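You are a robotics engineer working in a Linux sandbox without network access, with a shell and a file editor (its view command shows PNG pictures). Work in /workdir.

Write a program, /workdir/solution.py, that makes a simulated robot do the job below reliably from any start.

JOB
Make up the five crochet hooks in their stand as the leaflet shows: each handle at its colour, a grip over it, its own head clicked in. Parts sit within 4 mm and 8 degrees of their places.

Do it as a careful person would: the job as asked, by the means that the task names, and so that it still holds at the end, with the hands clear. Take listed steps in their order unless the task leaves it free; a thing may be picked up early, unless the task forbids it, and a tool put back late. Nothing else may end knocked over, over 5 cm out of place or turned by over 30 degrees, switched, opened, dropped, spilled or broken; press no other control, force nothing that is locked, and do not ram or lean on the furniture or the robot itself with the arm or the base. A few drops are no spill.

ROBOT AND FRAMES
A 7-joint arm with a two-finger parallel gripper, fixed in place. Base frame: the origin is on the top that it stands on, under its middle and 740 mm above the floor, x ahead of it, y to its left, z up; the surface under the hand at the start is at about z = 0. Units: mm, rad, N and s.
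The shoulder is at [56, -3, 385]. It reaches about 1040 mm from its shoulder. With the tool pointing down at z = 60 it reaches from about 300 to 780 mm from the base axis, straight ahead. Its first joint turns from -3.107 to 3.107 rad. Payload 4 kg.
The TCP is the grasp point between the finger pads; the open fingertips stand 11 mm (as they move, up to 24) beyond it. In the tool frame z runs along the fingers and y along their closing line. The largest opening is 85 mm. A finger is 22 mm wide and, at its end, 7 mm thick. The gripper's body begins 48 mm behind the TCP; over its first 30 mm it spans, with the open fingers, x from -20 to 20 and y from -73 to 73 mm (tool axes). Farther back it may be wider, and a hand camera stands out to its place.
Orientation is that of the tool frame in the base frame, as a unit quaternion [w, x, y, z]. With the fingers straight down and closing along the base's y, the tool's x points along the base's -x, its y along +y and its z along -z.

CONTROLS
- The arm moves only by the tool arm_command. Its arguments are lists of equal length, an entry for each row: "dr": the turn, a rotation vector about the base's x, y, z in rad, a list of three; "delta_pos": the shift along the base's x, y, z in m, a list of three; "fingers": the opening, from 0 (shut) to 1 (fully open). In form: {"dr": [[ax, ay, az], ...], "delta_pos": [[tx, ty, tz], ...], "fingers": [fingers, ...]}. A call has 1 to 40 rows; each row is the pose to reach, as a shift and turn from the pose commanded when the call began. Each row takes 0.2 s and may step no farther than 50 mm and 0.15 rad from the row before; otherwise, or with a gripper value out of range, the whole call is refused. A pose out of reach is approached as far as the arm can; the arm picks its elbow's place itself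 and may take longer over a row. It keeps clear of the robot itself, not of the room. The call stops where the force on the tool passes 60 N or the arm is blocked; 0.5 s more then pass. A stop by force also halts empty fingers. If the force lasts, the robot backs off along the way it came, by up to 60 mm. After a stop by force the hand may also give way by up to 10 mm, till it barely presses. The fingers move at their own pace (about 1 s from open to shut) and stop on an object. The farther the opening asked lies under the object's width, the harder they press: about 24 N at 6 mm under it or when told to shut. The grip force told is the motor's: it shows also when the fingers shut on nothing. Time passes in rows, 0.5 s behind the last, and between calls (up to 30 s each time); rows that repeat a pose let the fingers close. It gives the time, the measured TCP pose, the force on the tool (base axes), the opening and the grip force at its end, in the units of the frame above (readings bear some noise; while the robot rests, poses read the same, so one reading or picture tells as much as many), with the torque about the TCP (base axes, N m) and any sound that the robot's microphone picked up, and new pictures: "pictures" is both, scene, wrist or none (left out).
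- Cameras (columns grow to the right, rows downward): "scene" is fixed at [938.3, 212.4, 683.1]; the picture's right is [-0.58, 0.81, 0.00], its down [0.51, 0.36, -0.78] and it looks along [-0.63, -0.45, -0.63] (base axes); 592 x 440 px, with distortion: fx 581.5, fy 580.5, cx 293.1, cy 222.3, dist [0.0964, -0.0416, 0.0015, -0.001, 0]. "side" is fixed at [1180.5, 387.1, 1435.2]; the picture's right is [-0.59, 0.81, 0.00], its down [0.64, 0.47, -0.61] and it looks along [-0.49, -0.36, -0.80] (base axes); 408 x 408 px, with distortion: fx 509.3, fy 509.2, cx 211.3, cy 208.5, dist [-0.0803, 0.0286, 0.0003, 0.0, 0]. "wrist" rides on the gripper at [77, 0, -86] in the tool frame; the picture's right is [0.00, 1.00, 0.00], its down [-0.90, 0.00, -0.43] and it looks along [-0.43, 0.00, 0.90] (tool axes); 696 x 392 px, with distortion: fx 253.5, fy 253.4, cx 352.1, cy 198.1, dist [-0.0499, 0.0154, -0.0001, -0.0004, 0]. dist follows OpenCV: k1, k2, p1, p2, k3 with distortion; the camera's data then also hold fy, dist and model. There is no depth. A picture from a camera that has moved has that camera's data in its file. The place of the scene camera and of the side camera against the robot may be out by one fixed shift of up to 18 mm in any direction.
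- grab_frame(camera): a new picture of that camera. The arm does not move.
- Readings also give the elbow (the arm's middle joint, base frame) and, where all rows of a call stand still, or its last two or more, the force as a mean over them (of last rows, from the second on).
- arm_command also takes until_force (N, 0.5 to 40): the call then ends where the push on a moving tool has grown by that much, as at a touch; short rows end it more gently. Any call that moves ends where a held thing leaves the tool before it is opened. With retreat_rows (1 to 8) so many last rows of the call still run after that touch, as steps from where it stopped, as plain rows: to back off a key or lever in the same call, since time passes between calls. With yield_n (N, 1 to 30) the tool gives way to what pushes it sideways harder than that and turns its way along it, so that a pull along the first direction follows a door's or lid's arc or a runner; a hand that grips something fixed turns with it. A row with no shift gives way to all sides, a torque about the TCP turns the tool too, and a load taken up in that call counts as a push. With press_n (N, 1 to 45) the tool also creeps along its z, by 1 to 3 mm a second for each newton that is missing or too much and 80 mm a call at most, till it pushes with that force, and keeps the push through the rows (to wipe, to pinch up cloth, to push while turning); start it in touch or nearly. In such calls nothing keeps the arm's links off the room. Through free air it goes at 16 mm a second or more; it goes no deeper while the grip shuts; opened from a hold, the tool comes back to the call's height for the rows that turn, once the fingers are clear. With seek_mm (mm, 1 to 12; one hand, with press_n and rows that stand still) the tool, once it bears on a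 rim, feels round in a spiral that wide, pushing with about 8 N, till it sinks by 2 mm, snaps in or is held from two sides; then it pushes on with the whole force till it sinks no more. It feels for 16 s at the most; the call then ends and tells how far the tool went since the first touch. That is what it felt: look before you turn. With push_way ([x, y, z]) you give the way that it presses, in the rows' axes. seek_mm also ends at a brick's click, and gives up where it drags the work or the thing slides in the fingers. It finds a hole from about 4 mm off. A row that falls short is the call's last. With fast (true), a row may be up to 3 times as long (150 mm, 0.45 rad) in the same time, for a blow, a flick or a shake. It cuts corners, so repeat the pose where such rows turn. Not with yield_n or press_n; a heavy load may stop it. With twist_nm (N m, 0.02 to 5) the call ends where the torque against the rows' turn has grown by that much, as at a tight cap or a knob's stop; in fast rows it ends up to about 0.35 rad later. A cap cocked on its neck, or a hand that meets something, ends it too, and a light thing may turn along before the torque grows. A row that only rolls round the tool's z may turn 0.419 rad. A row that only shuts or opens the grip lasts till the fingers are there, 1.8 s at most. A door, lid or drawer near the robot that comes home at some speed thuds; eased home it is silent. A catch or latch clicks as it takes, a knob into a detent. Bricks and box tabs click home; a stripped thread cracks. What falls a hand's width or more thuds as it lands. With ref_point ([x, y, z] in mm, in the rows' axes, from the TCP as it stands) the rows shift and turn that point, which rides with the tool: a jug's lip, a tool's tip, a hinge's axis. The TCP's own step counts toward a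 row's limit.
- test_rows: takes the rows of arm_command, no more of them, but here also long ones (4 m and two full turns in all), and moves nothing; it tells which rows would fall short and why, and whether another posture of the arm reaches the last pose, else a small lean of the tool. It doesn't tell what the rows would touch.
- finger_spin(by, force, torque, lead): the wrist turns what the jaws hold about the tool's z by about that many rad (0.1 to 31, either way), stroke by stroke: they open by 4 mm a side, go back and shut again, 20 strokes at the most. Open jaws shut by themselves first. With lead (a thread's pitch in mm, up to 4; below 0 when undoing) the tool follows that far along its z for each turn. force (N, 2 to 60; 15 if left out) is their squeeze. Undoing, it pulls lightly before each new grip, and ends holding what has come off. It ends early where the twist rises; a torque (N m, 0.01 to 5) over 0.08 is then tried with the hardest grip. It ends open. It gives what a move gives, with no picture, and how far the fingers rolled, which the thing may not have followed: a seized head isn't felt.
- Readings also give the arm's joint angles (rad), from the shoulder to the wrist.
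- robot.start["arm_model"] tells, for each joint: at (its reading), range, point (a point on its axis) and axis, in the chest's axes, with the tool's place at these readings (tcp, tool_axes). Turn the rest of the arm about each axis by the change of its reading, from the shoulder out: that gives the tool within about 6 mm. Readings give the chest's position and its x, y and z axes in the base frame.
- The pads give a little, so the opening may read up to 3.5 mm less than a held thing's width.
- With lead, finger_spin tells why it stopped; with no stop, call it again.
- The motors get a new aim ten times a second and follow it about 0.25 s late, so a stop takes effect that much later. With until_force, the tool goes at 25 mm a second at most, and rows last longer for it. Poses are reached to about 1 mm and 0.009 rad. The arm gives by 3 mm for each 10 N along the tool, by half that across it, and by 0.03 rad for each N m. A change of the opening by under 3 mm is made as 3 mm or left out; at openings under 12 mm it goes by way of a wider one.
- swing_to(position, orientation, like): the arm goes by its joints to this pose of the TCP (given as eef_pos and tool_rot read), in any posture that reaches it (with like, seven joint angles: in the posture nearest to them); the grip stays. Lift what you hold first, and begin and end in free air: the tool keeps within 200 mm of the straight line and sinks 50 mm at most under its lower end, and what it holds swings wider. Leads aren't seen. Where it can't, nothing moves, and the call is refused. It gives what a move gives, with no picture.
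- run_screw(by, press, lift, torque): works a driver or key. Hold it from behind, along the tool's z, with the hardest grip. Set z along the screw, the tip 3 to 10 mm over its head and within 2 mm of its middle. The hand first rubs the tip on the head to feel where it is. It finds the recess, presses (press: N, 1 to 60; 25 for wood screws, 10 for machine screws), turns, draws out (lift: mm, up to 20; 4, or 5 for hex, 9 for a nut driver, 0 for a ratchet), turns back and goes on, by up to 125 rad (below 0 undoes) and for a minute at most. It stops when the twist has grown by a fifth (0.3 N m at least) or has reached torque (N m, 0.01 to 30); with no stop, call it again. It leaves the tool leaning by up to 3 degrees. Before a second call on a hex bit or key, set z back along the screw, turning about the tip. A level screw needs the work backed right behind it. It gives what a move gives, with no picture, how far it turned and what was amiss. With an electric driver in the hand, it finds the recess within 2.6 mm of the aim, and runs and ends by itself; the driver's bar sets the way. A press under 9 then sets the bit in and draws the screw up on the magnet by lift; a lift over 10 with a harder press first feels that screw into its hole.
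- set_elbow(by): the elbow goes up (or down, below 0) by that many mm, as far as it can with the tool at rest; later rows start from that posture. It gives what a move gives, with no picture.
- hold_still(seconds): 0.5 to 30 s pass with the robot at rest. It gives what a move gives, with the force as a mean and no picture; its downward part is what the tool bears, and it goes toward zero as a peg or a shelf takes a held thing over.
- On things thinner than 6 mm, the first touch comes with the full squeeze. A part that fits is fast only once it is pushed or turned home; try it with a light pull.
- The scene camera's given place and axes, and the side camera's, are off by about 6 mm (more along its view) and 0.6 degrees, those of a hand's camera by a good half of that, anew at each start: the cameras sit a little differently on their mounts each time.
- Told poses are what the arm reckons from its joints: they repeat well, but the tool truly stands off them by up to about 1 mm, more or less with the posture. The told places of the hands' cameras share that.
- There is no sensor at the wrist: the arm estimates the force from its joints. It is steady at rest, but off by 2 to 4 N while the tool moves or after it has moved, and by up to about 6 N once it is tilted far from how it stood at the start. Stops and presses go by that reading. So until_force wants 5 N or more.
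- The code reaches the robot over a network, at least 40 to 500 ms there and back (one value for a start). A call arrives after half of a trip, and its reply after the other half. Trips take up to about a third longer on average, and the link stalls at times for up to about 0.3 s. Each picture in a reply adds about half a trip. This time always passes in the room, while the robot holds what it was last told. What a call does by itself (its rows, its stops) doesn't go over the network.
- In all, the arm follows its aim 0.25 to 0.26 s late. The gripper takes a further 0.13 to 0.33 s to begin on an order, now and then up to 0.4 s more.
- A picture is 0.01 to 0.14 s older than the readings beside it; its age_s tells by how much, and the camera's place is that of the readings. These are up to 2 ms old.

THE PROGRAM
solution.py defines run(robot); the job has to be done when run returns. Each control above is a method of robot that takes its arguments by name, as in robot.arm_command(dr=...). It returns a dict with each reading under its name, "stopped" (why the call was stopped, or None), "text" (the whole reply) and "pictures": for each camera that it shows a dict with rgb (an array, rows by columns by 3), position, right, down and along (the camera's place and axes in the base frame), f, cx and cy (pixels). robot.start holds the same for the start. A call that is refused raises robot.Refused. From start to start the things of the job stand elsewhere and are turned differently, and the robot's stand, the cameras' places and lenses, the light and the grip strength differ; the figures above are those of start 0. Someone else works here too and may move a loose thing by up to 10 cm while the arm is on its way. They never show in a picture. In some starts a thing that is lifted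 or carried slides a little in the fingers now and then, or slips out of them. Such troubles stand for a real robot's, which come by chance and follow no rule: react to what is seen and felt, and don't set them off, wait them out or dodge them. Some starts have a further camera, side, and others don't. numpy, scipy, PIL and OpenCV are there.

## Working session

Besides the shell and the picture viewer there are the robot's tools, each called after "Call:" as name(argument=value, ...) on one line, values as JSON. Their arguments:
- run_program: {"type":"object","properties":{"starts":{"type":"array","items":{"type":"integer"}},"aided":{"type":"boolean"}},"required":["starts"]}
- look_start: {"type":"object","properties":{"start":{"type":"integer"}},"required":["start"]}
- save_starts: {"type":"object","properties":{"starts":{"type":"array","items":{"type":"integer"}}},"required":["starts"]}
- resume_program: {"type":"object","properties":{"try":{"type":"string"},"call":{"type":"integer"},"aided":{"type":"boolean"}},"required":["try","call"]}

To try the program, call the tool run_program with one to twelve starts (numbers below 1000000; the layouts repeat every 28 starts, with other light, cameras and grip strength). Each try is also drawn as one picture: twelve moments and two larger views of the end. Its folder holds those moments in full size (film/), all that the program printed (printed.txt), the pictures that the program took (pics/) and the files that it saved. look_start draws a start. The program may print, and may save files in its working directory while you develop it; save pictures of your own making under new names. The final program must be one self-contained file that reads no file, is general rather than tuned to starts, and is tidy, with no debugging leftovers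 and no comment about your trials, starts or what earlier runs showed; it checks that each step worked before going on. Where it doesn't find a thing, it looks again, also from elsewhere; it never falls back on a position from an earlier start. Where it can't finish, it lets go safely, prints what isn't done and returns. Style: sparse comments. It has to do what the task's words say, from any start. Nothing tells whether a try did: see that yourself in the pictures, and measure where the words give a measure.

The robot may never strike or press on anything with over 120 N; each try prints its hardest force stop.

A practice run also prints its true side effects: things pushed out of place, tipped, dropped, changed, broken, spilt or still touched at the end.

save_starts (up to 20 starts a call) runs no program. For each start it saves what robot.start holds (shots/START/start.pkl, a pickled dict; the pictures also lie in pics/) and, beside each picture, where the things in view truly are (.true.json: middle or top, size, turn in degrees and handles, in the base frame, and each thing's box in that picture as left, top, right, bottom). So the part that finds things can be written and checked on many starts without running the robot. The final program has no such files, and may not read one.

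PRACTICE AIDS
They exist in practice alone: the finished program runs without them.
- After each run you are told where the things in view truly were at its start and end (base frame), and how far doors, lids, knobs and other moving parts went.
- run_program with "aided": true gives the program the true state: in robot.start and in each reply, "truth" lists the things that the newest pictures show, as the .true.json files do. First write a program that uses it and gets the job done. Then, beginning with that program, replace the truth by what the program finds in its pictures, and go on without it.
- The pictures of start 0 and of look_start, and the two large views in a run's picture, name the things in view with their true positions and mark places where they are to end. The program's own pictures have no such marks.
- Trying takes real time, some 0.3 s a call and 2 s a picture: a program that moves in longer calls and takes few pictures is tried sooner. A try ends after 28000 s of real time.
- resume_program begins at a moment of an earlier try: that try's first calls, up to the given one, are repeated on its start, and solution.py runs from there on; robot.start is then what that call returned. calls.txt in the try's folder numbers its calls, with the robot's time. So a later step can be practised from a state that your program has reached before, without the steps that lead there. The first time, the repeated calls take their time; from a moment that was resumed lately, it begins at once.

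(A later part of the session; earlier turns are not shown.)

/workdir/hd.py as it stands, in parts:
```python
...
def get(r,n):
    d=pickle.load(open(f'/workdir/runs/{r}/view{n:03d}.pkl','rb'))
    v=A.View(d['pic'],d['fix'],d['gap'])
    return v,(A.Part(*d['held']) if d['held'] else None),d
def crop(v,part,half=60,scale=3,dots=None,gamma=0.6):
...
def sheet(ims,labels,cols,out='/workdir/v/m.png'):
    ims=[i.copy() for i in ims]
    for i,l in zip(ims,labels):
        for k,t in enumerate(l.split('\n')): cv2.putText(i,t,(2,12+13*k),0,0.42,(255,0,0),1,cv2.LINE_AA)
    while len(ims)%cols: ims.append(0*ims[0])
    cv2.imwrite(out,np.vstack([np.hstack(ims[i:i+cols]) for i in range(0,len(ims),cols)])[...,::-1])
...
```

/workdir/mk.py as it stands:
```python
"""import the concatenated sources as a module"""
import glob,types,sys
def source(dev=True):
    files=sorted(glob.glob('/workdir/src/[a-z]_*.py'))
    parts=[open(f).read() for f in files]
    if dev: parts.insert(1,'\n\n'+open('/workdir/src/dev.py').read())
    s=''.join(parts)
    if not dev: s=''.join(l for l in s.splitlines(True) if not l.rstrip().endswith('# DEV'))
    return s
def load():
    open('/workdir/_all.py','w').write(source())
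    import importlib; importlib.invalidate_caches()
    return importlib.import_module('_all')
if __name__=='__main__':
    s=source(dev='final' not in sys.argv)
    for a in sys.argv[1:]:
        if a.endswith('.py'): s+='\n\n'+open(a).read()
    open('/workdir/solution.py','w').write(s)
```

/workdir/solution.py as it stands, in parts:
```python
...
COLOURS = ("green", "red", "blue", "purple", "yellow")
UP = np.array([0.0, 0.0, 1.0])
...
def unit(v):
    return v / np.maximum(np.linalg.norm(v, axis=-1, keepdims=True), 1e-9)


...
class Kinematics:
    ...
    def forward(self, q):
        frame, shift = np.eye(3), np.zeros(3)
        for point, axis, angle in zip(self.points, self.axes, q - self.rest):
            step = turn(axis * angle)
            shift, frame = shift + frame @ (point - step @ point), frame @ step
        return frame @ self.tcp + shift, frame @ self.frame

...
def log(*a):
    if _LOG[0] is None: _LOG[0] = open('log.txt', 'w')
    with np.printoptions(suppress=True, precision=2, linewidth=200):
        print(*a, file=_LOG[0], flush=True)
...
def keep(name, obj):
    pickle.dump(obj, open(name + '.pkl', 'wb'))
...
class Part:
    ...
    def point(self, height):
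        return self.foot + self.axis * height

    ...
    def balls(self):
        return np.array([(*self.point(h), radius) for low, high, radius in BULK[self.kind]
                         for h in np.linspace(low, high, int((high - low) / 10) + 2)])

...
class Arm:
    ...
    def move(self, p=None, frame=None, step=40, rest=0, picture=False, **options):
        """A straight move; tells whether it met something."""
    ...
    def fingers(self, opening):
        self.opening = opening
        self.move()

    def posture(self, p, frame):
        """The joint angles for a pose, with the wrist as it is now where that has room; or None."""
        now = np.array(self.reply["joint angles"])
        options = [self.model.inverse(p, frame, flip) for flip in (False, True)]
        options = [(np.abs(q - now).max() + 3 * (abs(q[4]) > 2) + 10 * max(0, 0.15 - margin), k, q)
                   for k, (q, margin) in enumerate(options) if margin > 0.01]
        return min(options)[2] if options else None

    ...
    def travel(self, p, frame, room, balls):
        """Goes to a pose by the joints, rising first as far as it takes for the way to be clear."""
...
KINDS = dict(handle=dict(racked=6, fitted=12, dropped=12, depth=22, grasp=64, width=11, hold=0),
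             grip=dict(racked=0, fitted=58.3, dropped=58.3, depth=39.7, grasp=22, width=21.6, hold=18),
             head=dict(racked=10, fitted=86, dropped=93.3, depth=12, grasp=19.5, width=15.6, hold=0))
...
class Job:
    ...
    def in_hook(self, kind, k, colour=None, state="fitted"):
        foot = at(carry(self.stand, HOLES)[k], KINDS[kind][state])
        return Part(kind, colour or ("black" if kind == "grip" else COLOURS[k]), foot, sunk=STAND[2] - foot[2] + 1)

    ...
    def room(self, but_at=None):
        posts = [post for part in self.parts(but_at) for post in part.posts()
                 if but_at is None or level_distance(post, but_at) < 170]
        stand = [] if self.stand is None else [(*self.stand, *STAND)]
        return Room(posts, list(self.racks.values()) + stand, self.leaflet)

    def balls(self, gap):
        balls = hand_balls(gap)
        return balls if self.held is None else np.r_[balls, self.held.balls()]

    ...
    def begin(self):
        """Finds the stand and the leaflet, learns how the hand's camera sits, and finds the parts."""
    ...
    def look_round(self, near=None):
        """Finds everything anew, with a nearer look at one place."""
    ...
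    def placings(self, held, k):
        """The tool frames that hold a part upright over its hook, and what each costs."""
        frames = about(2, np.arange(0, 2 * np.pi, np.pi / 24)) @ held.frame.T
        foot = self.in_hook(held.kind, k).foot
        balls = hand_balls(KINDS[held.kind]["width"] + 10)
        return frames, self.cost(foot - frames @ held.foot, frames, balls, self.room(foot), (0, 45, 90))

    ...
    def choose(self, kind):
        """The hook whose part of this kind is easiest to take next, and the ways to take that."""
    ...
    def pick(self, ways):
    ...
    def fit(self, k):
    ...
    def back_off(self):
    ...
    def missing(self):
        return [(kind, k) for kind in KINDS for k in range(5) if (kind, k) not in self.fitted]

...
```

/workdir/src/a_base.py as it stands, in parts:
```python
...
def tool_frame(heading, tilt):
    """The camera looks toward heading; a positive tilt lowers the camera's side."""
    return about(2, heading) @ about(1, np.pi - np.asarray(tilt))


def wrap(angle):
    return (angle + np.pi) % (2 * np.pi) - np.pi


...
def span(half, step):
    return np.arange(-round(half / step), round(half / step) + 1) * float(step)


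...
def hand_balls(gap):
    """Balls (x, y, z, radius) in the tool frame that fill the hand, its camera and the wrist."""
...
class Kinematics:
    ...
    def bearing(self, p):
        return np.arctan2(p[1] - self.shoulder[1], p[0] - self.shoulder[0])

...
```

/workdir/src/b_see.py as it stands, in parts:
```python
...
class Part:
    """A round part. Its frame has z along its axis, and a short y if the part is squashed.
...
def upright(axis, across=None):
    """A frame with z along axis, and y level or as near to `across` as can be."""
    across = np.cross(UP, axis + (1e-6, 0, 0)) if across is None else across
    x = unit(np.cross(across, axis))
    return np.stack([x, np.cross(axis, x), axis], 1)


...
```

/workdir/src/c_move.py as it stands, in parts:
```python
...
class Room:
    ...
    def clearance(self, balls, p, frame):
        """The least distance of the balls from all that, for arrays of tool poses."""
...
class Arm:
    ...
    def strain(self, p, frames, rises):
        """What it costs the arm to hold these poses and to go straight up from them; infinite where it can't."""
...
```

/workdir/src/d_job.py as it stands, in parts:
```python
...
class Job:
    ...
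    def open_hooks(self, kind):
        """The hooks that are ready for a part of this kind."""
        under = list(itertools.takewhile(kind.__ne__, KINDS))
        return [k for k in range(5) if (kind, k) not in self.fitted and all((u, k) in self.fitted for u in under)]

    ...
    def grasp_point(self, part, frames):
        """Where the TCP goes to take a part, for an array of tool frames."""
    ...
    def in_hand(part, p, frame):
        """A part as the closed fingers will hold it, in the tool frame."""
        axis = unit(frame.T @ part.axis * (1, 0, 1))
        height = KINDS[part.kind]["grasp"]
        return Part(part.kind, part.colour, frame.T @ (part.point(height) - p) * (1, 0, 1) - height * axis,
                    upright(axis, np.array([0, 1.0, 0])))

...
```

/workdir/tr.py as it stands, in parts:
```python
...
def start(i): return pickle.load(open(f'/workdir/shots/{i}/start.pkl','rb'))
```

```bash
cd /workdir; cp solution.py sol_015.py; cat > exp3.py <<'E'
# own faults: open the fingers in mid-carry
_rng = [None]
_dropped, _given_up = set(), set()
P_DROP = dict(handle=0.7, grip=0.6, head=0.8)
def _truth(job, kind, colour):
    name = 'rubber grip' if kind == 'grip' else f'{colour} hook {kind}'
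    return [(t['centre'], t['yaw'], t['tilt'], t['foot_top_z']) for t in job.arm.reply.get('truth') or [] if t['name'] == name and (t['tilt'] > 5 or kind != 'grip')]
_examine = Job.examine
def _examine2(self, part):
    found = _examine(self, part)
    log('TRUTH', _truth(self, part.kind, part.colour), found and (found.point(dict(handle=43, grip=19.5, head=34)[part.kind]).round(1), np.degrees([np.arctan2(found.axis[1], found.axis[0]), np.arccos(found.axis[2])]).round()))
    return found
Job.examine = _examine2
_fit = Job.fit
def _fit2(self, k):
    arm, rng, kind = self.arm, _rng[0], self.held.kind
    if (kind, k) not in _dropped:
        _dropped.add((kind, k))
        if rng.random() < P_DROP[kind]:
            frames, costs = self.placings(self.held, k)
            frame = frames[np.argmin(costs + 0.15 * (3 - np.sum(frames * arm.frame, (1, 2))))]
            goal = self.in_hook(kind, k).point(KINDS[kind]['depth'] + 50) - frame @ self.held.foot
            goal[2] = max(goal[2], arm.p[2], 165 - (frame @ self.held.foot)[2] if kind == 'head' else 0)
            f, way = rng.uniform(-0.25, 1.05), unit(goal - arm.p)
            if f < 0:
                arm.move(arm.p - rng.uniform(10, 80) * UP); way = UP
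            else:
                now, then = np.array(arm.reply['joint angles']), self.posture_or(goal, frame)
                p, fr = arm.model.forward(now + min(f, 1) * (then - now))
                arm.travel(p, fr, self.room(), self.balls(arm.gap))
            hold, arm.opening = arm.opening, KINDS[kind]['width'] + 6
            arm.move(arm.p + way * (36 if f < 0.9 else 0.1), step=10, rest=1)
            log('DROP', self.held, 'f %.2f' % f, arm.here)
            arm.lost_at = arm.here
            arm.fingers(hold); arm.move(rest=2)
    _fit(self, k)
Job.fit = _fit2
Job.posture_or = lambda self, p, frame: self.arm.posture(p, frame)
_missing, _wanted, _open = Job.missing, Job.wanted, Job.open_hooks
Job.missing = lambda self: [m for m in _missing(self) if m not in _given_up]
Job.open_hooks = lambda self, kind: [k for k in _open(self, kind) if (kind, k) not in _given_up]
def _wanted2(self):
    gone = [(kind, 'black' if kind == 'grip' else COLOURS[k]) for kind, k in _given_up]
    return [(kind, c, n - gone.count((kind, c))) for kind, c, n in _wanted(self) if n > gone.count((kind, c))]
Job.wanted = _wanted2
def _work2(self):
    _rng[0] = np.random.default_rng(int(self.arm.reply['pictures']['wrist']['rgb'].sum()) % 100000)
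    self.begin()
    row = 0
    while self.missing():
        (kind, k0), self.arm.lost_at = self.missing()[0], None
        try:
            choice = self.choose(kind) if row < 7 else None
            if choice is None:
                log('GIVEUP', kind, k0, [(str(p), p.middle.round().tolist(), p.axis.round(2).tolist()) for p in self.loose if p.kind == kind])
                keep('giveup_%s%d' % (kind, k0), dict(loose=[(p.kind, p.colour, p.foot, p.frame, p.sunk) for p in self.loose], fitted=self.fitted, racks=self.racks, stand=self.stand, leaflet=self.leaflet, start={k: v for k, v in self.arm.robot.start.items() if k != 'pictures'}))
                for later in list(KINDS)[list(KINDS).index(kind):]:
                    _given_up.add((later, k0))
                row = 0
                continue
            k, ways = choice
            self.pick(ways)
            self.fit(k)
            row = 0
        except Trouble as trouble:
            log('TROUBLE', trouble)
            row += 1
            near = self.arm.here if self.arm.lost_at is None else self.arm.lost_at
            self.back_off()
            self.look_round(near)
Job.work = _work2
E
python3 mk.py exp3.py
```

```text
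(no output)
```

Call:
run_program(starts=[0,2], aided=true)

```text
start 0: the program ran to its end; ended at 1272 s after 423 calls; force stops 0; side effects: none; picture: runs/016_start0/film.png
truly, at the start (base frame, mm): hook stand middle [387.0, -309.0, 17.0], turned -177.0 degrees; green hook handle middle [531.0, -174.0, 49.0], turned -173.0 degrees; rubber grip middle [699.0, -252.0, 20.0], turned -168.0 degrees; red hook handle middle [432.0, -186.0, 49.0], turned -173.0 degrees; rubber grip middle [566.0, -269.0, 20.0], turned 18.0 degrees; blue hook handle middle [630.0, -163.0, 49.0], turned -173.0 degrees; rubber grip middle [185.0, -332.0, 20.0], turned 68.0 degrees; purple hook handle middle [481.0, -180.0, 49.0], turned -173.0 degrees; rubber grip middle [133.0, -269.0, 20.0], turned 156.0 degrees; yellow hook handle middle [581.0, -169.0, 49.0], turned -173.0 degrees; rubber grip middle [155.0, -375.0, 20.0], turned 159.0 degrees; green hook head middle [201.0, -131.0, 44.0], turned 162.0 degrees; red hook head middle [344.0, -177.0, 44.0], turned 162.0 degrees; blue hook head middle [153.0, -116.0, 44.0], turned 162.0 degrees; purple hook head middle [296.0, -162.0, 44.0], turned 162.0 degrees; yellow hook head middle [249.0, -146.0, 44.0], turned 162.0 degrees
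truly, at the end (base frame, mm): hook stand middle [387.0, -309.0, 17.0], turned -177.0 degrees; green hook handle middle [491.0, -303.0, 55.0], turned -33.0 degrees; rubber grip middle [464.0, -303.0, 54.0], turned -111.0 degrees; red hook handle middle [439.0, -306.0, 55.0], turned 180.0 degrees; rubber grip middle [490.0, -303.0, 78.0], turned 17.0 degrees; blue hook handle middle [388.0, -309.0, 55.0], turned -173.0 degrees; rubber grip middle [284.0, -314.0, 78.0], turned 76.0 degrees; purple hook handle middle [336.0, -312.0, 55.0], turned -174.0 degrees; rubber grip middle [335.0, -311.0, 78.0], turned -137.0 degrees; yellow hook handle middle [283.0, -314.0, 55.0], turned 136.0 degrees; rubber grip middle [234.0, -322.0, 10.0], turned -170.0 degrees; green hook head middle [491.0, -303.0, 120.0], turned 169.0 degrees; red hook head middle [344.0, -177.0, 44.0], turned 162.0 degrees; blue hook head middle [153.0, -116.0, 44.0], turned 162.0 degrees; purple hook head middle [301.0, -288.0, 42.0], turned -87.0 degrees; yellow hook head middle [324.0, -260.0, 8.0], turned -102.0 degrees

start 2: the program ran to its end; ended at 1385 s after 506 calls; force stops 0; side effects: none; picture: runs/016_start2/film.png
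truly, at the start (base frame, mm): hook stand middle [125.0, -490.0, 17.0], turned 129.0 degrees; green hook handle middle [363.0, -487.0, 49.0], turned 147.0 degrees; rubber grip middle [196.0, -704.0, 20.0], turned 86.0 degrees; red hook handle middle [279.0, -433.0, 49.0], turned 147.0 degrees; rubber grip middle [233.0, -632.0, 20.0], turned -20.0 degrees; blue hook handle middle [447.0, -542.0, 49.0], turned 147.0 degrees; rubber grip middle [20.0, -338.0, 20.0], turned -161.0 degrees; purple hook handle middle [321.0, -460.0, 49.0], turned 147.0 degrees; rubber grip middle [-28.0, -281.0, 20.0], turned 102.0 degrees; yellow hook handle middle [405.0, -514.0, 49.0], turned 147.0 degrees; rubber grip middle [-69.0, -342.0, 20.0], turned 90.0 degrees; green hook head middle [67.0, -258.0, 44.0], turned 139.0 degrees; red hook head middle [181.0, -356.0, 44.0], turned 139.0 degrees; blue hook head middle [29.0, -226.0, 44.0], turned 139.0 degrees; purple hook head middle [143.0, -323.0, 44.0], turned 139.0 degrees; yellow hook head middle [105.0, -291.0, 44.0], turned 139.0 degrees
truly, at the end (base frame, mm): hook stand middle [125.0, -490.0, 17.0], turned 129.0 degrees; green hook handle middle [191.0, -571.0, 55.0], turned 147.0 degrees; rubber grip middle [126.0, -489.0, 78.0], turned 94.0 degrees; red hook handle middle [260.0, -510.0, 8.0], turned -93.0 degrees; rubber grip middle [191.0, -571.0, 78.0], turned -27.0 degrees; blue hook handle middle [125.0, -490.0, 55.0], turned 102.0 degrees; rubber grip middle [60.0, -409.0, 78.0], turned -161.0 degrees; purple hook handle middle [265.0, -487.0, 8.0], turned -99.0 degrees; rubber grip middle [123.0, -461.0, 44.0], turned 83.0 degrees; yellow hook handle middle [60.0, -409.0, 55.0], turned 166.0 degrees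; rubber grip middle [-93.0, -331.0, 10.0], turned 73.0 degrees; green hook head middle [17.0, -388.0, 8.0], turned 145.0 degrees; red hook head middle [181.0, -356.0, 44.0], turned 139.0 degrees; blue hook head middle [125.0, -490.0, 120.0], turned 147.0 degrees; purple hook head middle [143.0, -323.0, 44.0], turned 139.0 degrees; yellow hook head middle [60.0, -409.0, 120.0], turned 144.0 degrees
```

```bash
cd /workdir; for r in 016_start0 016_start2; do echo == $r; grep -E '^(DROP|TROUBLE|examine|TRUTH|GIVEUP|MISS|GRASP|missing \[\(|search.*\) \[\(|no way|refused|look_from)' runs/$r/log.txt | cut -c1-210 | grep -v "^GRASP.*cost 0\.[0-9]* tilt" ; done
```

```text
== 016_start0
DROP the green handle f 0.33 [ 510.8 -251.1  208.5]
TROUBLE the green handle is not in the hand
search handle green (0, 7, 14, 22) [(np.float64(0.74), [589.0, -245.0, 8.0]), (np.float64(0.37), [576.0, -248.0, 9.0]), (np.float64(0.18), [561.0, -253.0, 10.0]), (np.float64(0.42), [589.0, -246.0, 16.0])]
examine the green handle share 0.94 score 0.96 [ 588.69 -245.02    8.48] [ 0.96  0.27 -0.01]
TRUTH [([580.0, -248.0, 8.0], 106.0, 90, [0.0, 16.0])] (array([ 580. , -247.5,    8.5]), array([16., 90.]))
GRASP the green handle [ 588.69 -245.02    8.48] cost 3.90 tilt -24 opening 27
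DROP a grip f 0.96 [ 452.4 -307.   187.5]
TROUBLE a grip is not in the hand
search grip black (0, 7, 14, 22) [(np.float64(0.22), [-166.0, -77.0, 25.0]), (np.float64(0.22), [507.0, -1.0, 18.0])]
search grip black (np.float64(34.0),) [(np.float64(0.2), [473.0, -303.0, 44.0]), (np.float64(0.17), [454.0, -304.0, 46.0])]
missing [('grip', 'black', 1)]
search grip black (0, 7, 14, 22) [(np.float64(0.22), [-166.0, -77.0, 25.0]), (np.float64(0.22), [507.0, -1.0, 18.0])]
search grip black (np.float64(34.0),) [(np.float64(0.2), [473.0, -303.0, 44.0]), (np.float64(0.16), [454.0, -304.0, 46.0])]
missing [('grip', 'black', 1)]
search grip black (0, 7, 14, 22) [(np.float64(0.22), [-166.0, -77.0, 25.0]), (np.float64(0.22), [507.0, -1.0, 18.0])]
search grip black (np.float64(34.0),) [(np.float64(0.2), [473.0, -303.0, 44.0]), (np.float64(0.17), [454.0, -304.0, 46.0])]
missing [('grip', 'black', 1)]
search grip black (0, 7, 14, 22) [(np.float64(0.21), [379.0, 119.0, 25.0]), (np.float64(0.23), [382.0, 132.0, 11.0])]
search grip black (np.float64(34.0),) [(np.float64(0.2), [473.0, -303.0, 44.0]), (np.float64(0.17), [454.0, -304.0, 46.0])]
missing [('grip', 'black', 1)]
search grip black (np.float64(34.0),) [(np.float64(0.2), [473.0, -303.0, 44.0]), (np.float64(0.17), [454.0, -304.0, 46.0])]
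missing [('grip', 'black', 1)]
search grip black (np.float64(34.0),) [(np.float64(0.2), [473.0, -303.0, 44.0]), (np.float64(0.17), [454.0, -304.0, 46.0])]
missing [('grip', 'black', 1)]
search grip black (np.float64(34.0),) [(np.float64(0.2), [473.0, -303.0, 44.0]), (np.float64(0.17), [454.0, -304.0, 45.0])]
missing [('grip', 'black', 1)]
search grip black (np.float64(34.0),) [(np.float64(0.2), [473.0, -302.0, 44.0]), (np.float64(0.17), [454.0, -304.0, 46.0])]
missing [('grip', 'black', 1)]
DROP a grip f 0.61 [ 269.4 -329.8  184.1]
TROUBLE a grip is not in the hand
search grip black (0, 7, 14, 22) [(np.float64(0.7), [234.0, -322.0, 10.0]), (np.float64(0.26), [242.0, -310.0, 8.0]), (np.float64(0.28), [247.0, -333.0, 13.0])]
examine a grip share 0.87 score 0.72 [ 234.02 -321.79   10.36] [-0.18  0.98 -0.  ]
TRUTH [([234.0, -322.0, 10.0], -170.0, 90, [-3.0, 23.0])] (array([ 234. , -321.8,   10.4]), array([100.,  90.]))
examine a grip share 0.19 score 0.19 [ 246.88 -333.07   13.07] [-0.98 -0.03 -0.17]
TRUTH [([234.0, -322.0, 10.0], -170.0, 90, [-3.0, 23.0])] None
examine a grip share 0.23 score 0.35 [ 241.67 -310.07    8.52] [-0.98 -0.19  0.  ]
TRUTH [([234.0, -322.0, 10.0], -170.0, 90, [-3.0, 23.0])] None
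search grip black (np.float64(34.0),) [(np.float64(0.25), [474.0, -304.0, 43.0]), (np.float64(0.16), [454.0, -305.0, 45.0])]
examine a grip share 0.25 score 0.47 [ 475.58 -303.57   44.5 ] [-0.97  0.09 -0.22]
TRUTH [([234.0, -322.0, 10.0], -170.0, 90, [-3.0, 23.0])] None
missing [('grip', 'black', 1)]
search grip black (np.float64(34.0),) [(np.float64(0.25), [474.0, -304.0, 43.0]), (np.float64(0.15), [454.0, -305.0, 45.0])]
missing [('grip', 'black', 1)]
search grip black (0, 7, 14, 22) [(np.float64(0.2), [679.0, -509.0, 25.0]), (np.float64(0.18), [683.0, -521.0, 11.0])]
search grip black (np.float64(34.0),) [(np.float64(0.24), [474.0, -304.0, 43.0]), (np.float64(0.15), [454.0, -305.0, 45.0])]
missing [('grip', 'black', 1)]
search grip black (0, 7, 14, 22) [(np.float64(0.24), [379.0, 131.0, 11.0]), (np.float64(0.2), [679.0, -509.0, 25.0]), (np.float64(0.18), [683.0, -521.0, 11.0])]
search grip black (np.float64(34.0),) [(np.float64(0.24), [474.0, -304.0, 43.0]), (np.float64(0.15), [454.0, -305.0, 45.0])]
missing [('grip', 'black', 1)]
search grip black (0, 7, 14, 22) [(np.float64(0.2), [679.0, -509.0, 25.0]), (np.float64(0.18), [683.0, -521.0, 11.0]), (np.float64(0.16), [156.0, -100.0, 19.0])]
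search grip black (np.float64(34.0),) [(np.float64(0.24), [474.0, -304.0, 43.0]), (np.float64(0.15), [454.0, -305.0, 45.0])]
missing [('grip', 'black', 1)]
search grip black (0, 7, 14, 22) [(np.float64(0.2), [679.0, -509.0, 25.0]), (np.float64(0.18), [683.0, -521.0, 11.0])]
search grip black (np.float64(34.0),) [(np.float64(0.24), [474.0, -304.0, 43.0]), (np.float64(0.15), [454.0, -305.0, 45.0])]
missing [('grip', 'black', 1)]
search grip black (0, 7, 14, 22) [(np.float64(0.2), [679.0, -509.0, 25.0]), (np.float64(0.18), [683.0, -521.0, 11.0])]
search grip black (np.float64(34.0),) [(np.float64(0.23), [474.0, -304.0, 43.0]), (np.float64(0.17), [454.0, -305.0, 44.0])]
missing [('grip', 'black', 1)]
search grip black (0, 7, 14, 22) [(np.float64(0.2), [679.0, -509.0, 25.0]), (np.float64(0.18), [683.0, -521.0, 11.0])]
search grip black (np.float64(34.0),) [(np.float64(0.21), [474.0, -303.0, 43.0]), (np.float64(0.16), [454.0, -305.0, 45.0])]
missing [('grip', 'black', 1)]
GRASP a grip [ 184.97 -331.63   19.5 ] cost 1.21 tilt -12 opening 38
GIVEUP grip 1 [('a grip', [234.0, -322.0, 10.0], [-0.18, 0.98, -0.0])]
GIVEUP grip 2 [('a grip', [234.0, -322.0, 10.0], [-0.18, 0.98, -0.0])]
GRASP the purple head [ 295.81 -161.56   29.55] cost 1.53 tilt -18 opening 32
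DROP the purple head f 0.80 [ 346.4 -317.8  204.4]
TROUBLE the purple head is not in the hand
search head purple (np.float64(34.0),) [(np.float64(0.72), [317.0, -288.0, 44.0])]
examine the purple head share 0.57 score 0.92 [ 315.73 -287.13   42.13] [-0.99 -0.12 -0.03]
TRUTH [([301.0, -288.0, 42.0], -87.0, 90, [31.0, 53.0])] (array([ 301.4, -288.8,   41.7]), array([-173.,   92.]))
GRASP the yellow head [ 248.32 -146.15   29.55] cost 1.84 tilt -18 opening 32
DROP the yellow head f 0.54 [ 290.9 -272.7  192.1]
TROUBLE the yellow head is not in the hand
search head yellow (0, 7, 14, 22) [(np.float64(0.5), [310.0, -257.0, 9.0])]
examine the yellow head share 0.59 score 0.96 [ 310.23 -256.47    8.59] [ 0.98 -0.21  0.03]
TRUTH [([324.0, -260.0, 8.0], -102.0, 90, [-1.0, 17.0])] (array([ 324.3, -259.6,    9.1]), array([-12.,  88.]))
search head purple (np.float64(34.0),) [(np.float64(0.63), [315.0, -287.0, 41.0])]
examine the purple head share 0.47 score 0.61 [ 318.39 -286.23   42.99] [-0.98 -0.17  0.01]
TRUTH [([301.0, -288.0, 42.0], -87.0, 90, [31.0, 53.0])] None
missing [('head', 'purple', 1)]
search head purple (np.float64(34.0),) [(np.float64(0.64), [315.0, -287.0, 42.0])]
examine the purple head share 0.47 score 0.77 [ 315.77 -289.09   42.61] [ 0.05 -1.   -0.06]
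TRUTH [([301.0, -288.0, 42.0], -87.0, 90, [31.0, 53.0])] (array([ 316.6, -303.5,   41.7]), array([-87.,  94.]))
GRASP the green head [ 200.7  -130.87   29.55] cost 2.24 tilt -24 opening 32
GIVEUP head 3 [('the yellow head', [310.0, -256.0, 9.0], [0.98, -0.21, 0.03]), ('the purple head', [316.0, -289.0, 43.0], [0.05, -1.0, -0.06])]
GIVEUP head 4 [('the yellow head', [310.0, -256.0, 9.0], [0.98, -0.21, 0.03]), ('the purple head', [316.0, -289.0, 43.0], [0.05, -1.0, -0.06])]
== 016_start2
DROP the blue handle f 0.63 [ 199.7 -536.2  210.5]
TROUBLE the blue handle is not in the hand
search handle blue (0, 7, 14, 22) [(np.float64(0.76), [287.0, -554.0, 8.0]), (np.float64(0.24), [258.0, -558.0, 10.0]), (np.float64(0.3), [243.0, -562.0, 10.0]), (np.float64(0.38), [272.0, -556.0, 9.0]), (np.fl
examine the blue handle share 0.88 score 0.88 [ 286.58 -553.97    8.68] [ 0.98  0.18 -0.01]
TRUTH [([277.0, -555.0, 8.0], 100.0, 90, [-1.0, 17.0])] (array([ 277.7, -555.6,    8.8]), array([10., 91.]))
DROP the red handle f 0.56 [ 188.  -514.2  208.9]
TROUBLE the red handle is not in the hand
search handle red (0, 7, 14, 22) [(np.float64(0.71), [270.0, -495.0, 8.0]), (np.float64(0.47), [252.0, -496.0, 8.0]), (np.float64(0.2), [236.0, -497.0, 8.0]), (np.float64(0.24), [284.0, -495.0, 7.0])]
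examine the red handle share 0.88 score 0.89 [ 270.4  -495.42    8.51] [ 1.    0.03 -0.01]
TRUTH [([261.0, -495.0, 8.0], 92.0, 90, [-3.0, 19.0])] (array([ 261.4, -495.7,    8.6]), array([ 2., 91.]))
search handle blue (0, 7, 14, 22) [(np.float64(0.77), [287.0, -554.0, 8.0]), (np.float64(0.34), [253.0, -559.0, 11.0]), (np.float64(0.4), [272.0, -556.0, 9.0]), (np.float64(0.23), [302.0, -551.0, 7.0]), (np.flo
examine the blue handle share 0.89 score 0.90 [ 286.74 -554.04    8.55] [ 0.98  0.18 -0.02]
TRUTH [([277.0, -555.0, 8.0], 100.0, 90, [-1.0, 17.0])] (array([ 277.8, -555.7,    8.7]), array([10., 91.]))
DROP the purple handle f 0.41 [ 186.1 -468.8  208.3]
TROUBLE the purple handle is not in the hand
search handle red (0, 7, 14, 22) [(np.float64(0.71), [269.0, -511.0, 7.0]), (np.float64(0.43), [253.0, -510.0, 8.0]), (np.float64(0.23), [234.0, -509.0, 10.0]), (np.float64(0.25), [284.0, -512.0, 7.0])]
examine the red handle share 0.86 score 0.90 [ 269.54 -510.31    8.4 ] [ 1.   -0.06 -0.01]
TRUTH [([260.0, -510.0, 8.0], -93.0, 90, [-3.0, 19.0])] (array([ 260.5, -509.7,    8.5]), array([-4., 91.]))
search handle blue (0, 7, 14, 22) [(np.float64(0.73), [287.0, -554.0, 8.0]), (np.float64(0.32), [253.0, -559.0, 11.0]), (np.float64(0.17), [271.0, -555.0, 14.0]), (np.float64(0.22), [303.0, -551.0, 7.0]), (np.f
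examine the blue handle share 0.84 score 0.91 [ 286.79 -553.95    8.71] [ 0.98  0.18 -0.03]
TRUTH [([277.0, -555.0, 8.0], 100.0, 90, [-1.0, 17.0])] (array([ 277.9, -555.5,    9. ]), array([10., 91.]))
search handle purple (0, 7, 14, 22) [(np.float64(0.66), [274.0, -489.0, 8.0]), (np.float64(0.37), [256.0, -486.0, 8.0]), (np.float64(0.16), [239.0, -483.0, 9.0]), (np.float64(0.23), [274.0, -489.0, 18.0])]
examine the purple handle share 0.74 score 0.98 [ 273.86 -488.62    7.96] [ 0.99 -0.16 -0.02]
TRUTH [([265.0, -487.0, 8.0], -99.0, 90, [0.0, 17.0])] (array([ 264.9, -487.2,    8.2]), array([-9., 91.]))
DROP the yellow handle f 0.16 [ 308.2 -510.6  209.6]
TROUBLE the yellow handle is not in the hand
search handle red (0, 7, 14, 22) [(np.float64(0.68), [269.0, -510.0, 8.0]), (np.float64(0.45), [252.0, -509.0, 8.0]), (np.float64(0.19), [235.0, -510.0, 8.0]), (np.float64(0.22), [282.0, -511.0, 7.0])]
examine the red handle share 0.85 score 0.88 [ 269.36 -510.42    8.84] [ 1.   -0.06 -0.03]
TRUTH [([260.0, -510.0, 8.0], -93.0, 90, [-3.0, 19.0])] (array([ 260.3, -509.9,    9.1]), array([-4., 92.]))
search handle blue (0, 7, 14, 22) [(np.float64(0.72), [286.0, -557.0, 8.0]), (np.float64(0.3), [252.0, -560.0, 11.0]), (np.float64(0.22), [270.0, -557.0, 13.0]), (np.float64(0.21), [236.0, -563.0, 9.0]), (np.fl
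examine the blue handle share 0.85 score 0.92 [ 286.66 -557.08    9.  ] [ 0.99  0.11 -0.02]
TRUTH [([277.0, -558.0, 8.0], 97.0, 90, [-2.0, 18.0])] (array([ 277.7, -558.1,    9.1]), array([ 7., 91.]))
search handle purple (0, 7, 14, 22) [(np.float64(0.67), [274.0, -488.0, 7.0]), (np.float64(0.36), [256.0, -486.0, 8.0])]
examine the purple handle share 0.65 score 0.98 [ 273.62 -488.63    8.25] [ 0.99 -0.16 -0.03]
TRUTH [([265.0, -487.0, 8.0], -99.0, 90, [0.0, 17.0])] (array([ 264.7, -487.2,    8.5]), array([-9., 92.]))
search handle yellow (0, 7, 14, 22) [(np.float64(0.56), [345.0, -510.0, 28.0]), (np.float64(0.23), [325.0, -532.0, 17.0])]
examine the yellow handle share 0.86 score 0.98 [ 345.84 -509.53   27.19] [0.64 0.66 0.39]
TRUTH [([340.0, -515.0, 23.0], 142.0, 67, [-3.0, 49.0])] (array([ 340.1, -515.5,   23.7]), array([46., 67.]))
GRASP the yellow handle [ 345.84 -509.53   27.19] cost 2.62 tilt 30 opening 27
GRASP the blue handle [ 286.66 -557.08    9.  ] cost 3.74 tilt 36 opening 27
MISS handle 2
GIVEUP handle 1 [('the red handle', [269.0, -510.0, 9.0], [1.0, -0.06, -0.03]), ('the purple handle', [274.0, -489.0, 8.0], [0.99, -0.16, -0.03])]
GIVEUP handle 3 [('the red handle', [269.0, -510.0, 9.0], [1.0, -0.06, -0.03]), ('the purple handle', [274.0, -489.0, 8.0], [0.99, -0.16, -0.03])]
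DROP a grip f -0.21 [ 233.5 -632.6  155.2]
TROUBLE a grip is not in the hand
DROP a grip f -0.08 [ -70.1 -345.6  123.3]
TROUBLE a grip is not in the hand
DROP a grip f 0.80 [ 104.2 -494.6  183.6]
TROUBLE a grip is not in the hand
GRASP the yellow head [ 104.96 -291.42   29.55] cost 1.66 tilt -18 opening 32
DROP the yellow head f -0.05 [ 105.4 -296.   175.1]
TROUBLE the yellow head is not in the hand
GRASP the green head [  67.1  -258.73   29.55] cost 1.86 tilt -18 opening 32
DROP the green head f 0.07 [  87.  -328.3  173.6]
TROUBLE the green head is not in the hand
search head green (0, 7, 14, 22) [(np.float64(0.64), [26.0, -376.0, 7.0])]
examine the green head share 0.82 score 0.98 [  26.03 -376.12    8.47] [-0.57 -0.82 -0.04]
TRUTH [([17.0, -388.0, 8.0], 145.0, 90, [0.0, 17.0])] (array([  17.8, -388. ,    7.9]), array([-125.,   92.]))
GRASP the blue head [  29.12 -226.28   29.55] cost 1.92 tilt -24 opening 32
GRASP the yellow head [ 105.11 -290.64   29.55] cost 1.99 tilt -18 opening 32
GIVEUP head 0 [('the green head', [26.0, -376.0, 8.0], [-0.57, -0.82, -0.04])]
```

View /workdir/runs/016_start2/film.png

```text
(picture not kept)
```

```bash
cd /workdir; cat > gu.py <<'E'
"""load a give-up state"""
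import pickle,numpy as np,mk,types,glob
A=mk.load(); A.log=lambda *a:None
def job(f):
    d=pickle.load(open(f,'rb'))
    j=A.Job(types.SimpleNamespace(start=d['start']))
    j.loose=[A.Part(*p) for p in d['loose']]; j.fitted=set(d['fitted']); j.racks=d['racks']; j.stand=d['stand']; j.leaflet=d['leaflet']
    return j
if __name__=='__main__':
  for f in sorted(glob.glob('/workdir/runs/016*/giveup*.pkl')):
    j=job(f); kind=f.split('_')[-1][:-5]
    for p in j.loose:
        if p.kind==kind and not p.stands:
            room=j.room(p.middle); az=np.arctan2(p.axis[1],p.axis[0])
            print(f[14:],p,p.middle.round(),p.axis.round(2),'r %.0f'%np.hypot(*p.middle[:2]),'axis-radial %.0f'%np.degrees(A.wrap(az-j.arm.model.bearing(p.middle))))
            for h in (0,np.pi):
                t=np.radians(A.span(66,12)); fr=A.tool_frame(az+h+0*t,t); pl=j.grasp_point(p,fr)
                print('  strain',j.arm.strain(pl,fr,(0,60,120)).round(1))
                print('  free  ',room.clearance(A.hand_balls(A.KINDS[kind]['width']+7),pl,fr).round(0))
                print('  onward',np.array([min(j.placings(j.in_hand(p,a,b),k)[1].min() for k in j.open_hooks(kind)) for a,b in zip(pl,fr)]).round(1))
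E
python3 gu.py 2>&1 | awk '!s[$0]++' | cut -c1-150
```

```text
016_start0/giveup_grip1.pkl a grip [ 234. -322.   10.] [-0.18  0.98 -0.  ] r 398 axis-radial 162
  strain [inf inf inf inf inf inf inf 0.2 0.2 0.1 0.1 1.  inf]
  free   [ -12.   -9.   -9.   -9.  -10.  -10.  -14.  -14.  -11.  -31.  -62. -106.
 -116.]
  onward [0.2 0.4 0.7 0.9 2.5 inf inf inf inf inf inf inf inf]
  strain [inf 2.4 2.6 inf inf 2.1 inf inf inf inf inf inf inf]
  free   [-116. -106.  -62.  -12.  -11.  -14.  -14.  -10.  -10.   -9.   -9.  -25.
  -54.]
  onward [inf inf inf inf inf inf inf 0.6 0.6 0.7 0.7 0.3 0.1]
016_start0/giveup_grip2.pkl a grip [ 234. -322.   10.] [-0.18  0.98 -0.  ] r 398 axis-radial 162
016_start0/giveup_head3.pkl the yellow head [ 310. -256.    9.] [ 0.98 -0.21  0.03] r 403 axis-radial 33
  strain [inf 1.2 1.4 1.4 1.2 0.7 inf inf inf inf inf inf inf]
  free   [-42. -26. -12. -15. -15. -11.  -9.  -9.  -4.  -3.  -2. -24. -53.]
  onward [0.1 0.1 0.2 0.2 0.2 0.2 4.4 inf inf inf inf inf inf]
  strain [inf inf inf inf inf inf inf 0.3 0.2 0.2 0.2 0.4 inf]
  free   [-11.  -9.  -2.  -3.  -4.  -9.  -9. -11. -15. -15. -29. -42. -53.]
  onward [inf inf inf inf inf inf 0.4 0.7 0.7 0.4 0.1 0.1 0.1]
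016_start0/giveup_head3.pkl the purple head [ 316. -289.   43.] [ 0.05 -1.   -0.06] r 428 axis-radial -38
  strain [inf 1.  1.1 1.  0.8 0.4 1.2 inf inf 3.  inf inf 2.3]
  free   [-104.  -87.  -25.  -16.  -16.  -15.   -7.    1.    4.    5.    7.  -12.
  -37.]
  onward [0.1 0.2 0.2 0.2 0.2 0.4 inf inf inf inf inf inf inf]
  strain [2.2 inf inf 2.5 inf inf 1.  0.2 0.2 0.2 0.2 0.8 inf]
  free   [   4.    7.    7.    5.    4.    1.   -7.  -15.  -16.  -16.  -25.  -87.
 -104.]
  onward [inf inf inf inf inf inf 0.3 0.6 0.7 0.6 0.2 0.1 0.1]
016_start0/giveup_head4.pkl the yellow head [ 310. -256.    9.] [ 0.98 -0.21  0.03] r 403 axis-radial 33
016_start0/giveup_head4.pkl the purple head [ 316. -289.   43.] [ 0.05 -1.   -0.06] r 428 axis-radial -38
016_start2/giveup_handle1.pkl the red handle [ 269. -510.    9.] [ 1.   -0.06 -0.03] r 577 axis-radial 64
  strain [inf inf 0.5 0.1 0.1 0.1 0.  0.2 0.3 0.4 0.5 0.4 0.4]
  free   [-30.  -2.  -2.  -2.  -2.  -2.  -2.  -1.  -1.  -6. -29. -53. -53.]
  onward [0.2 0.2 0.2 0.4 0.8 inf inf inf inf inf inf inf inf]
  strain [0.6 0.7 0.7 0.6 0.5 0.4 0.2 0.2 0.3 0.2 0.6 inf inf]
  free   [-42. -40.  -7.  -2.  -1.  -1.  -2.  -2.  -2.  -2. -17. -42. -53.]
  onward [inf inf inf inf inf inf 3.5 0.4 0.3 0.3 0.3 0.3 0.3]
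016_start2/giveup_handle1.pkl the purple handle [ 274. -489.    8.] [ 0.99 -0.16 -0.03] r 560 axis-radial 57
  strain [inf inf 0.8 0.1 0.1 0.1 0.  0.3 0.5 0.7 0.6 0.6 0.5]
  free   [-31.  -8.  -5.  -3.  -2.  -3.  -3.  -2.  -1.  -1. -29. -29. -54.]
  strain [0.6 0.6 0.7 0.8 0.7 0.5 0.2 0.2 0.2 0.2 0.9 inf inf]
  free   [-36. -29.  -3.  -1.  -1.  -2.  -3.  -3.  -2.  -3. -17. -39. -54.]
  onward [inf inf inf inf inf inf 3.7 0.5 0.3 0.3 0.3 0.3 0.3]
016_start2/giveup_handle3.pkl the red handle [ 269. -510.    9.] [ 1.   -0.06 -0.03] r 577 axis-radial 64
016_start2/giveup_handle3.pkl the purple handle [ 274. -489.    8.] [ 0.99 -0.16 -0.03] r 560 axis-radial 57
016_start2/giveup_head0.pkl the green head [  26. -376.    8.] [-0.57 -0.82 -0.04] r 377 axis-radial -30
  strain [inf 1.4 1.6 1.7 1.5 1.  2.2 inf 3.4 inf inf inf inf]
  free   [-113.  -68.  -13.  -12.  -12.  -15.  -16.   -9.   -8.   -7.  -17.  -24.
  -53.]
  onward [0.1 0.2 0.2 0.3 0.3 0.6 inf inf inf inf inf inf inf]
  strain [inf inf inf inf 2.9 inf 2.1 0.2 0.2 0.2 0.2 0.9 inf]
  free   [ -22.   -6.   -6.   -7.   -8.   -9.  -16.  -15.  -12.  -12.  -13.  -68.
 -113.]
  onward [inf inf inf inf inf inf 0.7 0.2 0.1 0.1 0.1 0.1 0.1]
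```

```bash
cd /workdir
cat > ex.py <<'E'
"""examine dataset: (run, views, kind, colour, middle guess, truth)"""
import re,glob,pickle,ast
from hd import *
def cases(pat):
    out=[]
    for r in sorted(glob.glob('/workdir/runs/'+pat)):
        L=open(r+'/log.txt').read().splitlines(); vs=[]
        for i,l in enumerate(L):
            if l.startswith('VIEW'): vs.append(int(l.split()[1]))
            if l.startswith('examine'):
                m=re.match(r'examine (?:the (\w+)|a) (\w+) share \S+ score \S+ \[(.*?)\] \[(.*?)\]',l)
                t=L[i+1] if L[i+1].startswith('TRUTH') else None
                tr=ast.literal_eval(t[6:t.index('] ',t.rindex('])] ') if '])] ' in t else 0)+1]) if t else None
                out.append((r.split('/')[-1],vs[-2:],m[2],m[1] or 'black',np.array(m[3].split(),float),np.array(m[4].split(),float),tr))
    return out
if __name__=='__main__':
    ims=[];ls=[]
    for r,vs,kind,col,mid,ax,tr in cases('016*'):
        if kind!='head': continue
        for n in vs:
            v=get(r,n)[0]; p=A.Part(kind,col,mid-ax*19.55,A.upright(A.unit(ax)))
            ims.append(crop(v,p,half=75,scale=2.4,gamma=0.8)); ls.append(f'{r} {n}')
    sheet(ims,ls,5)
E
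python3 ex.py
```

```text
(no output)
```

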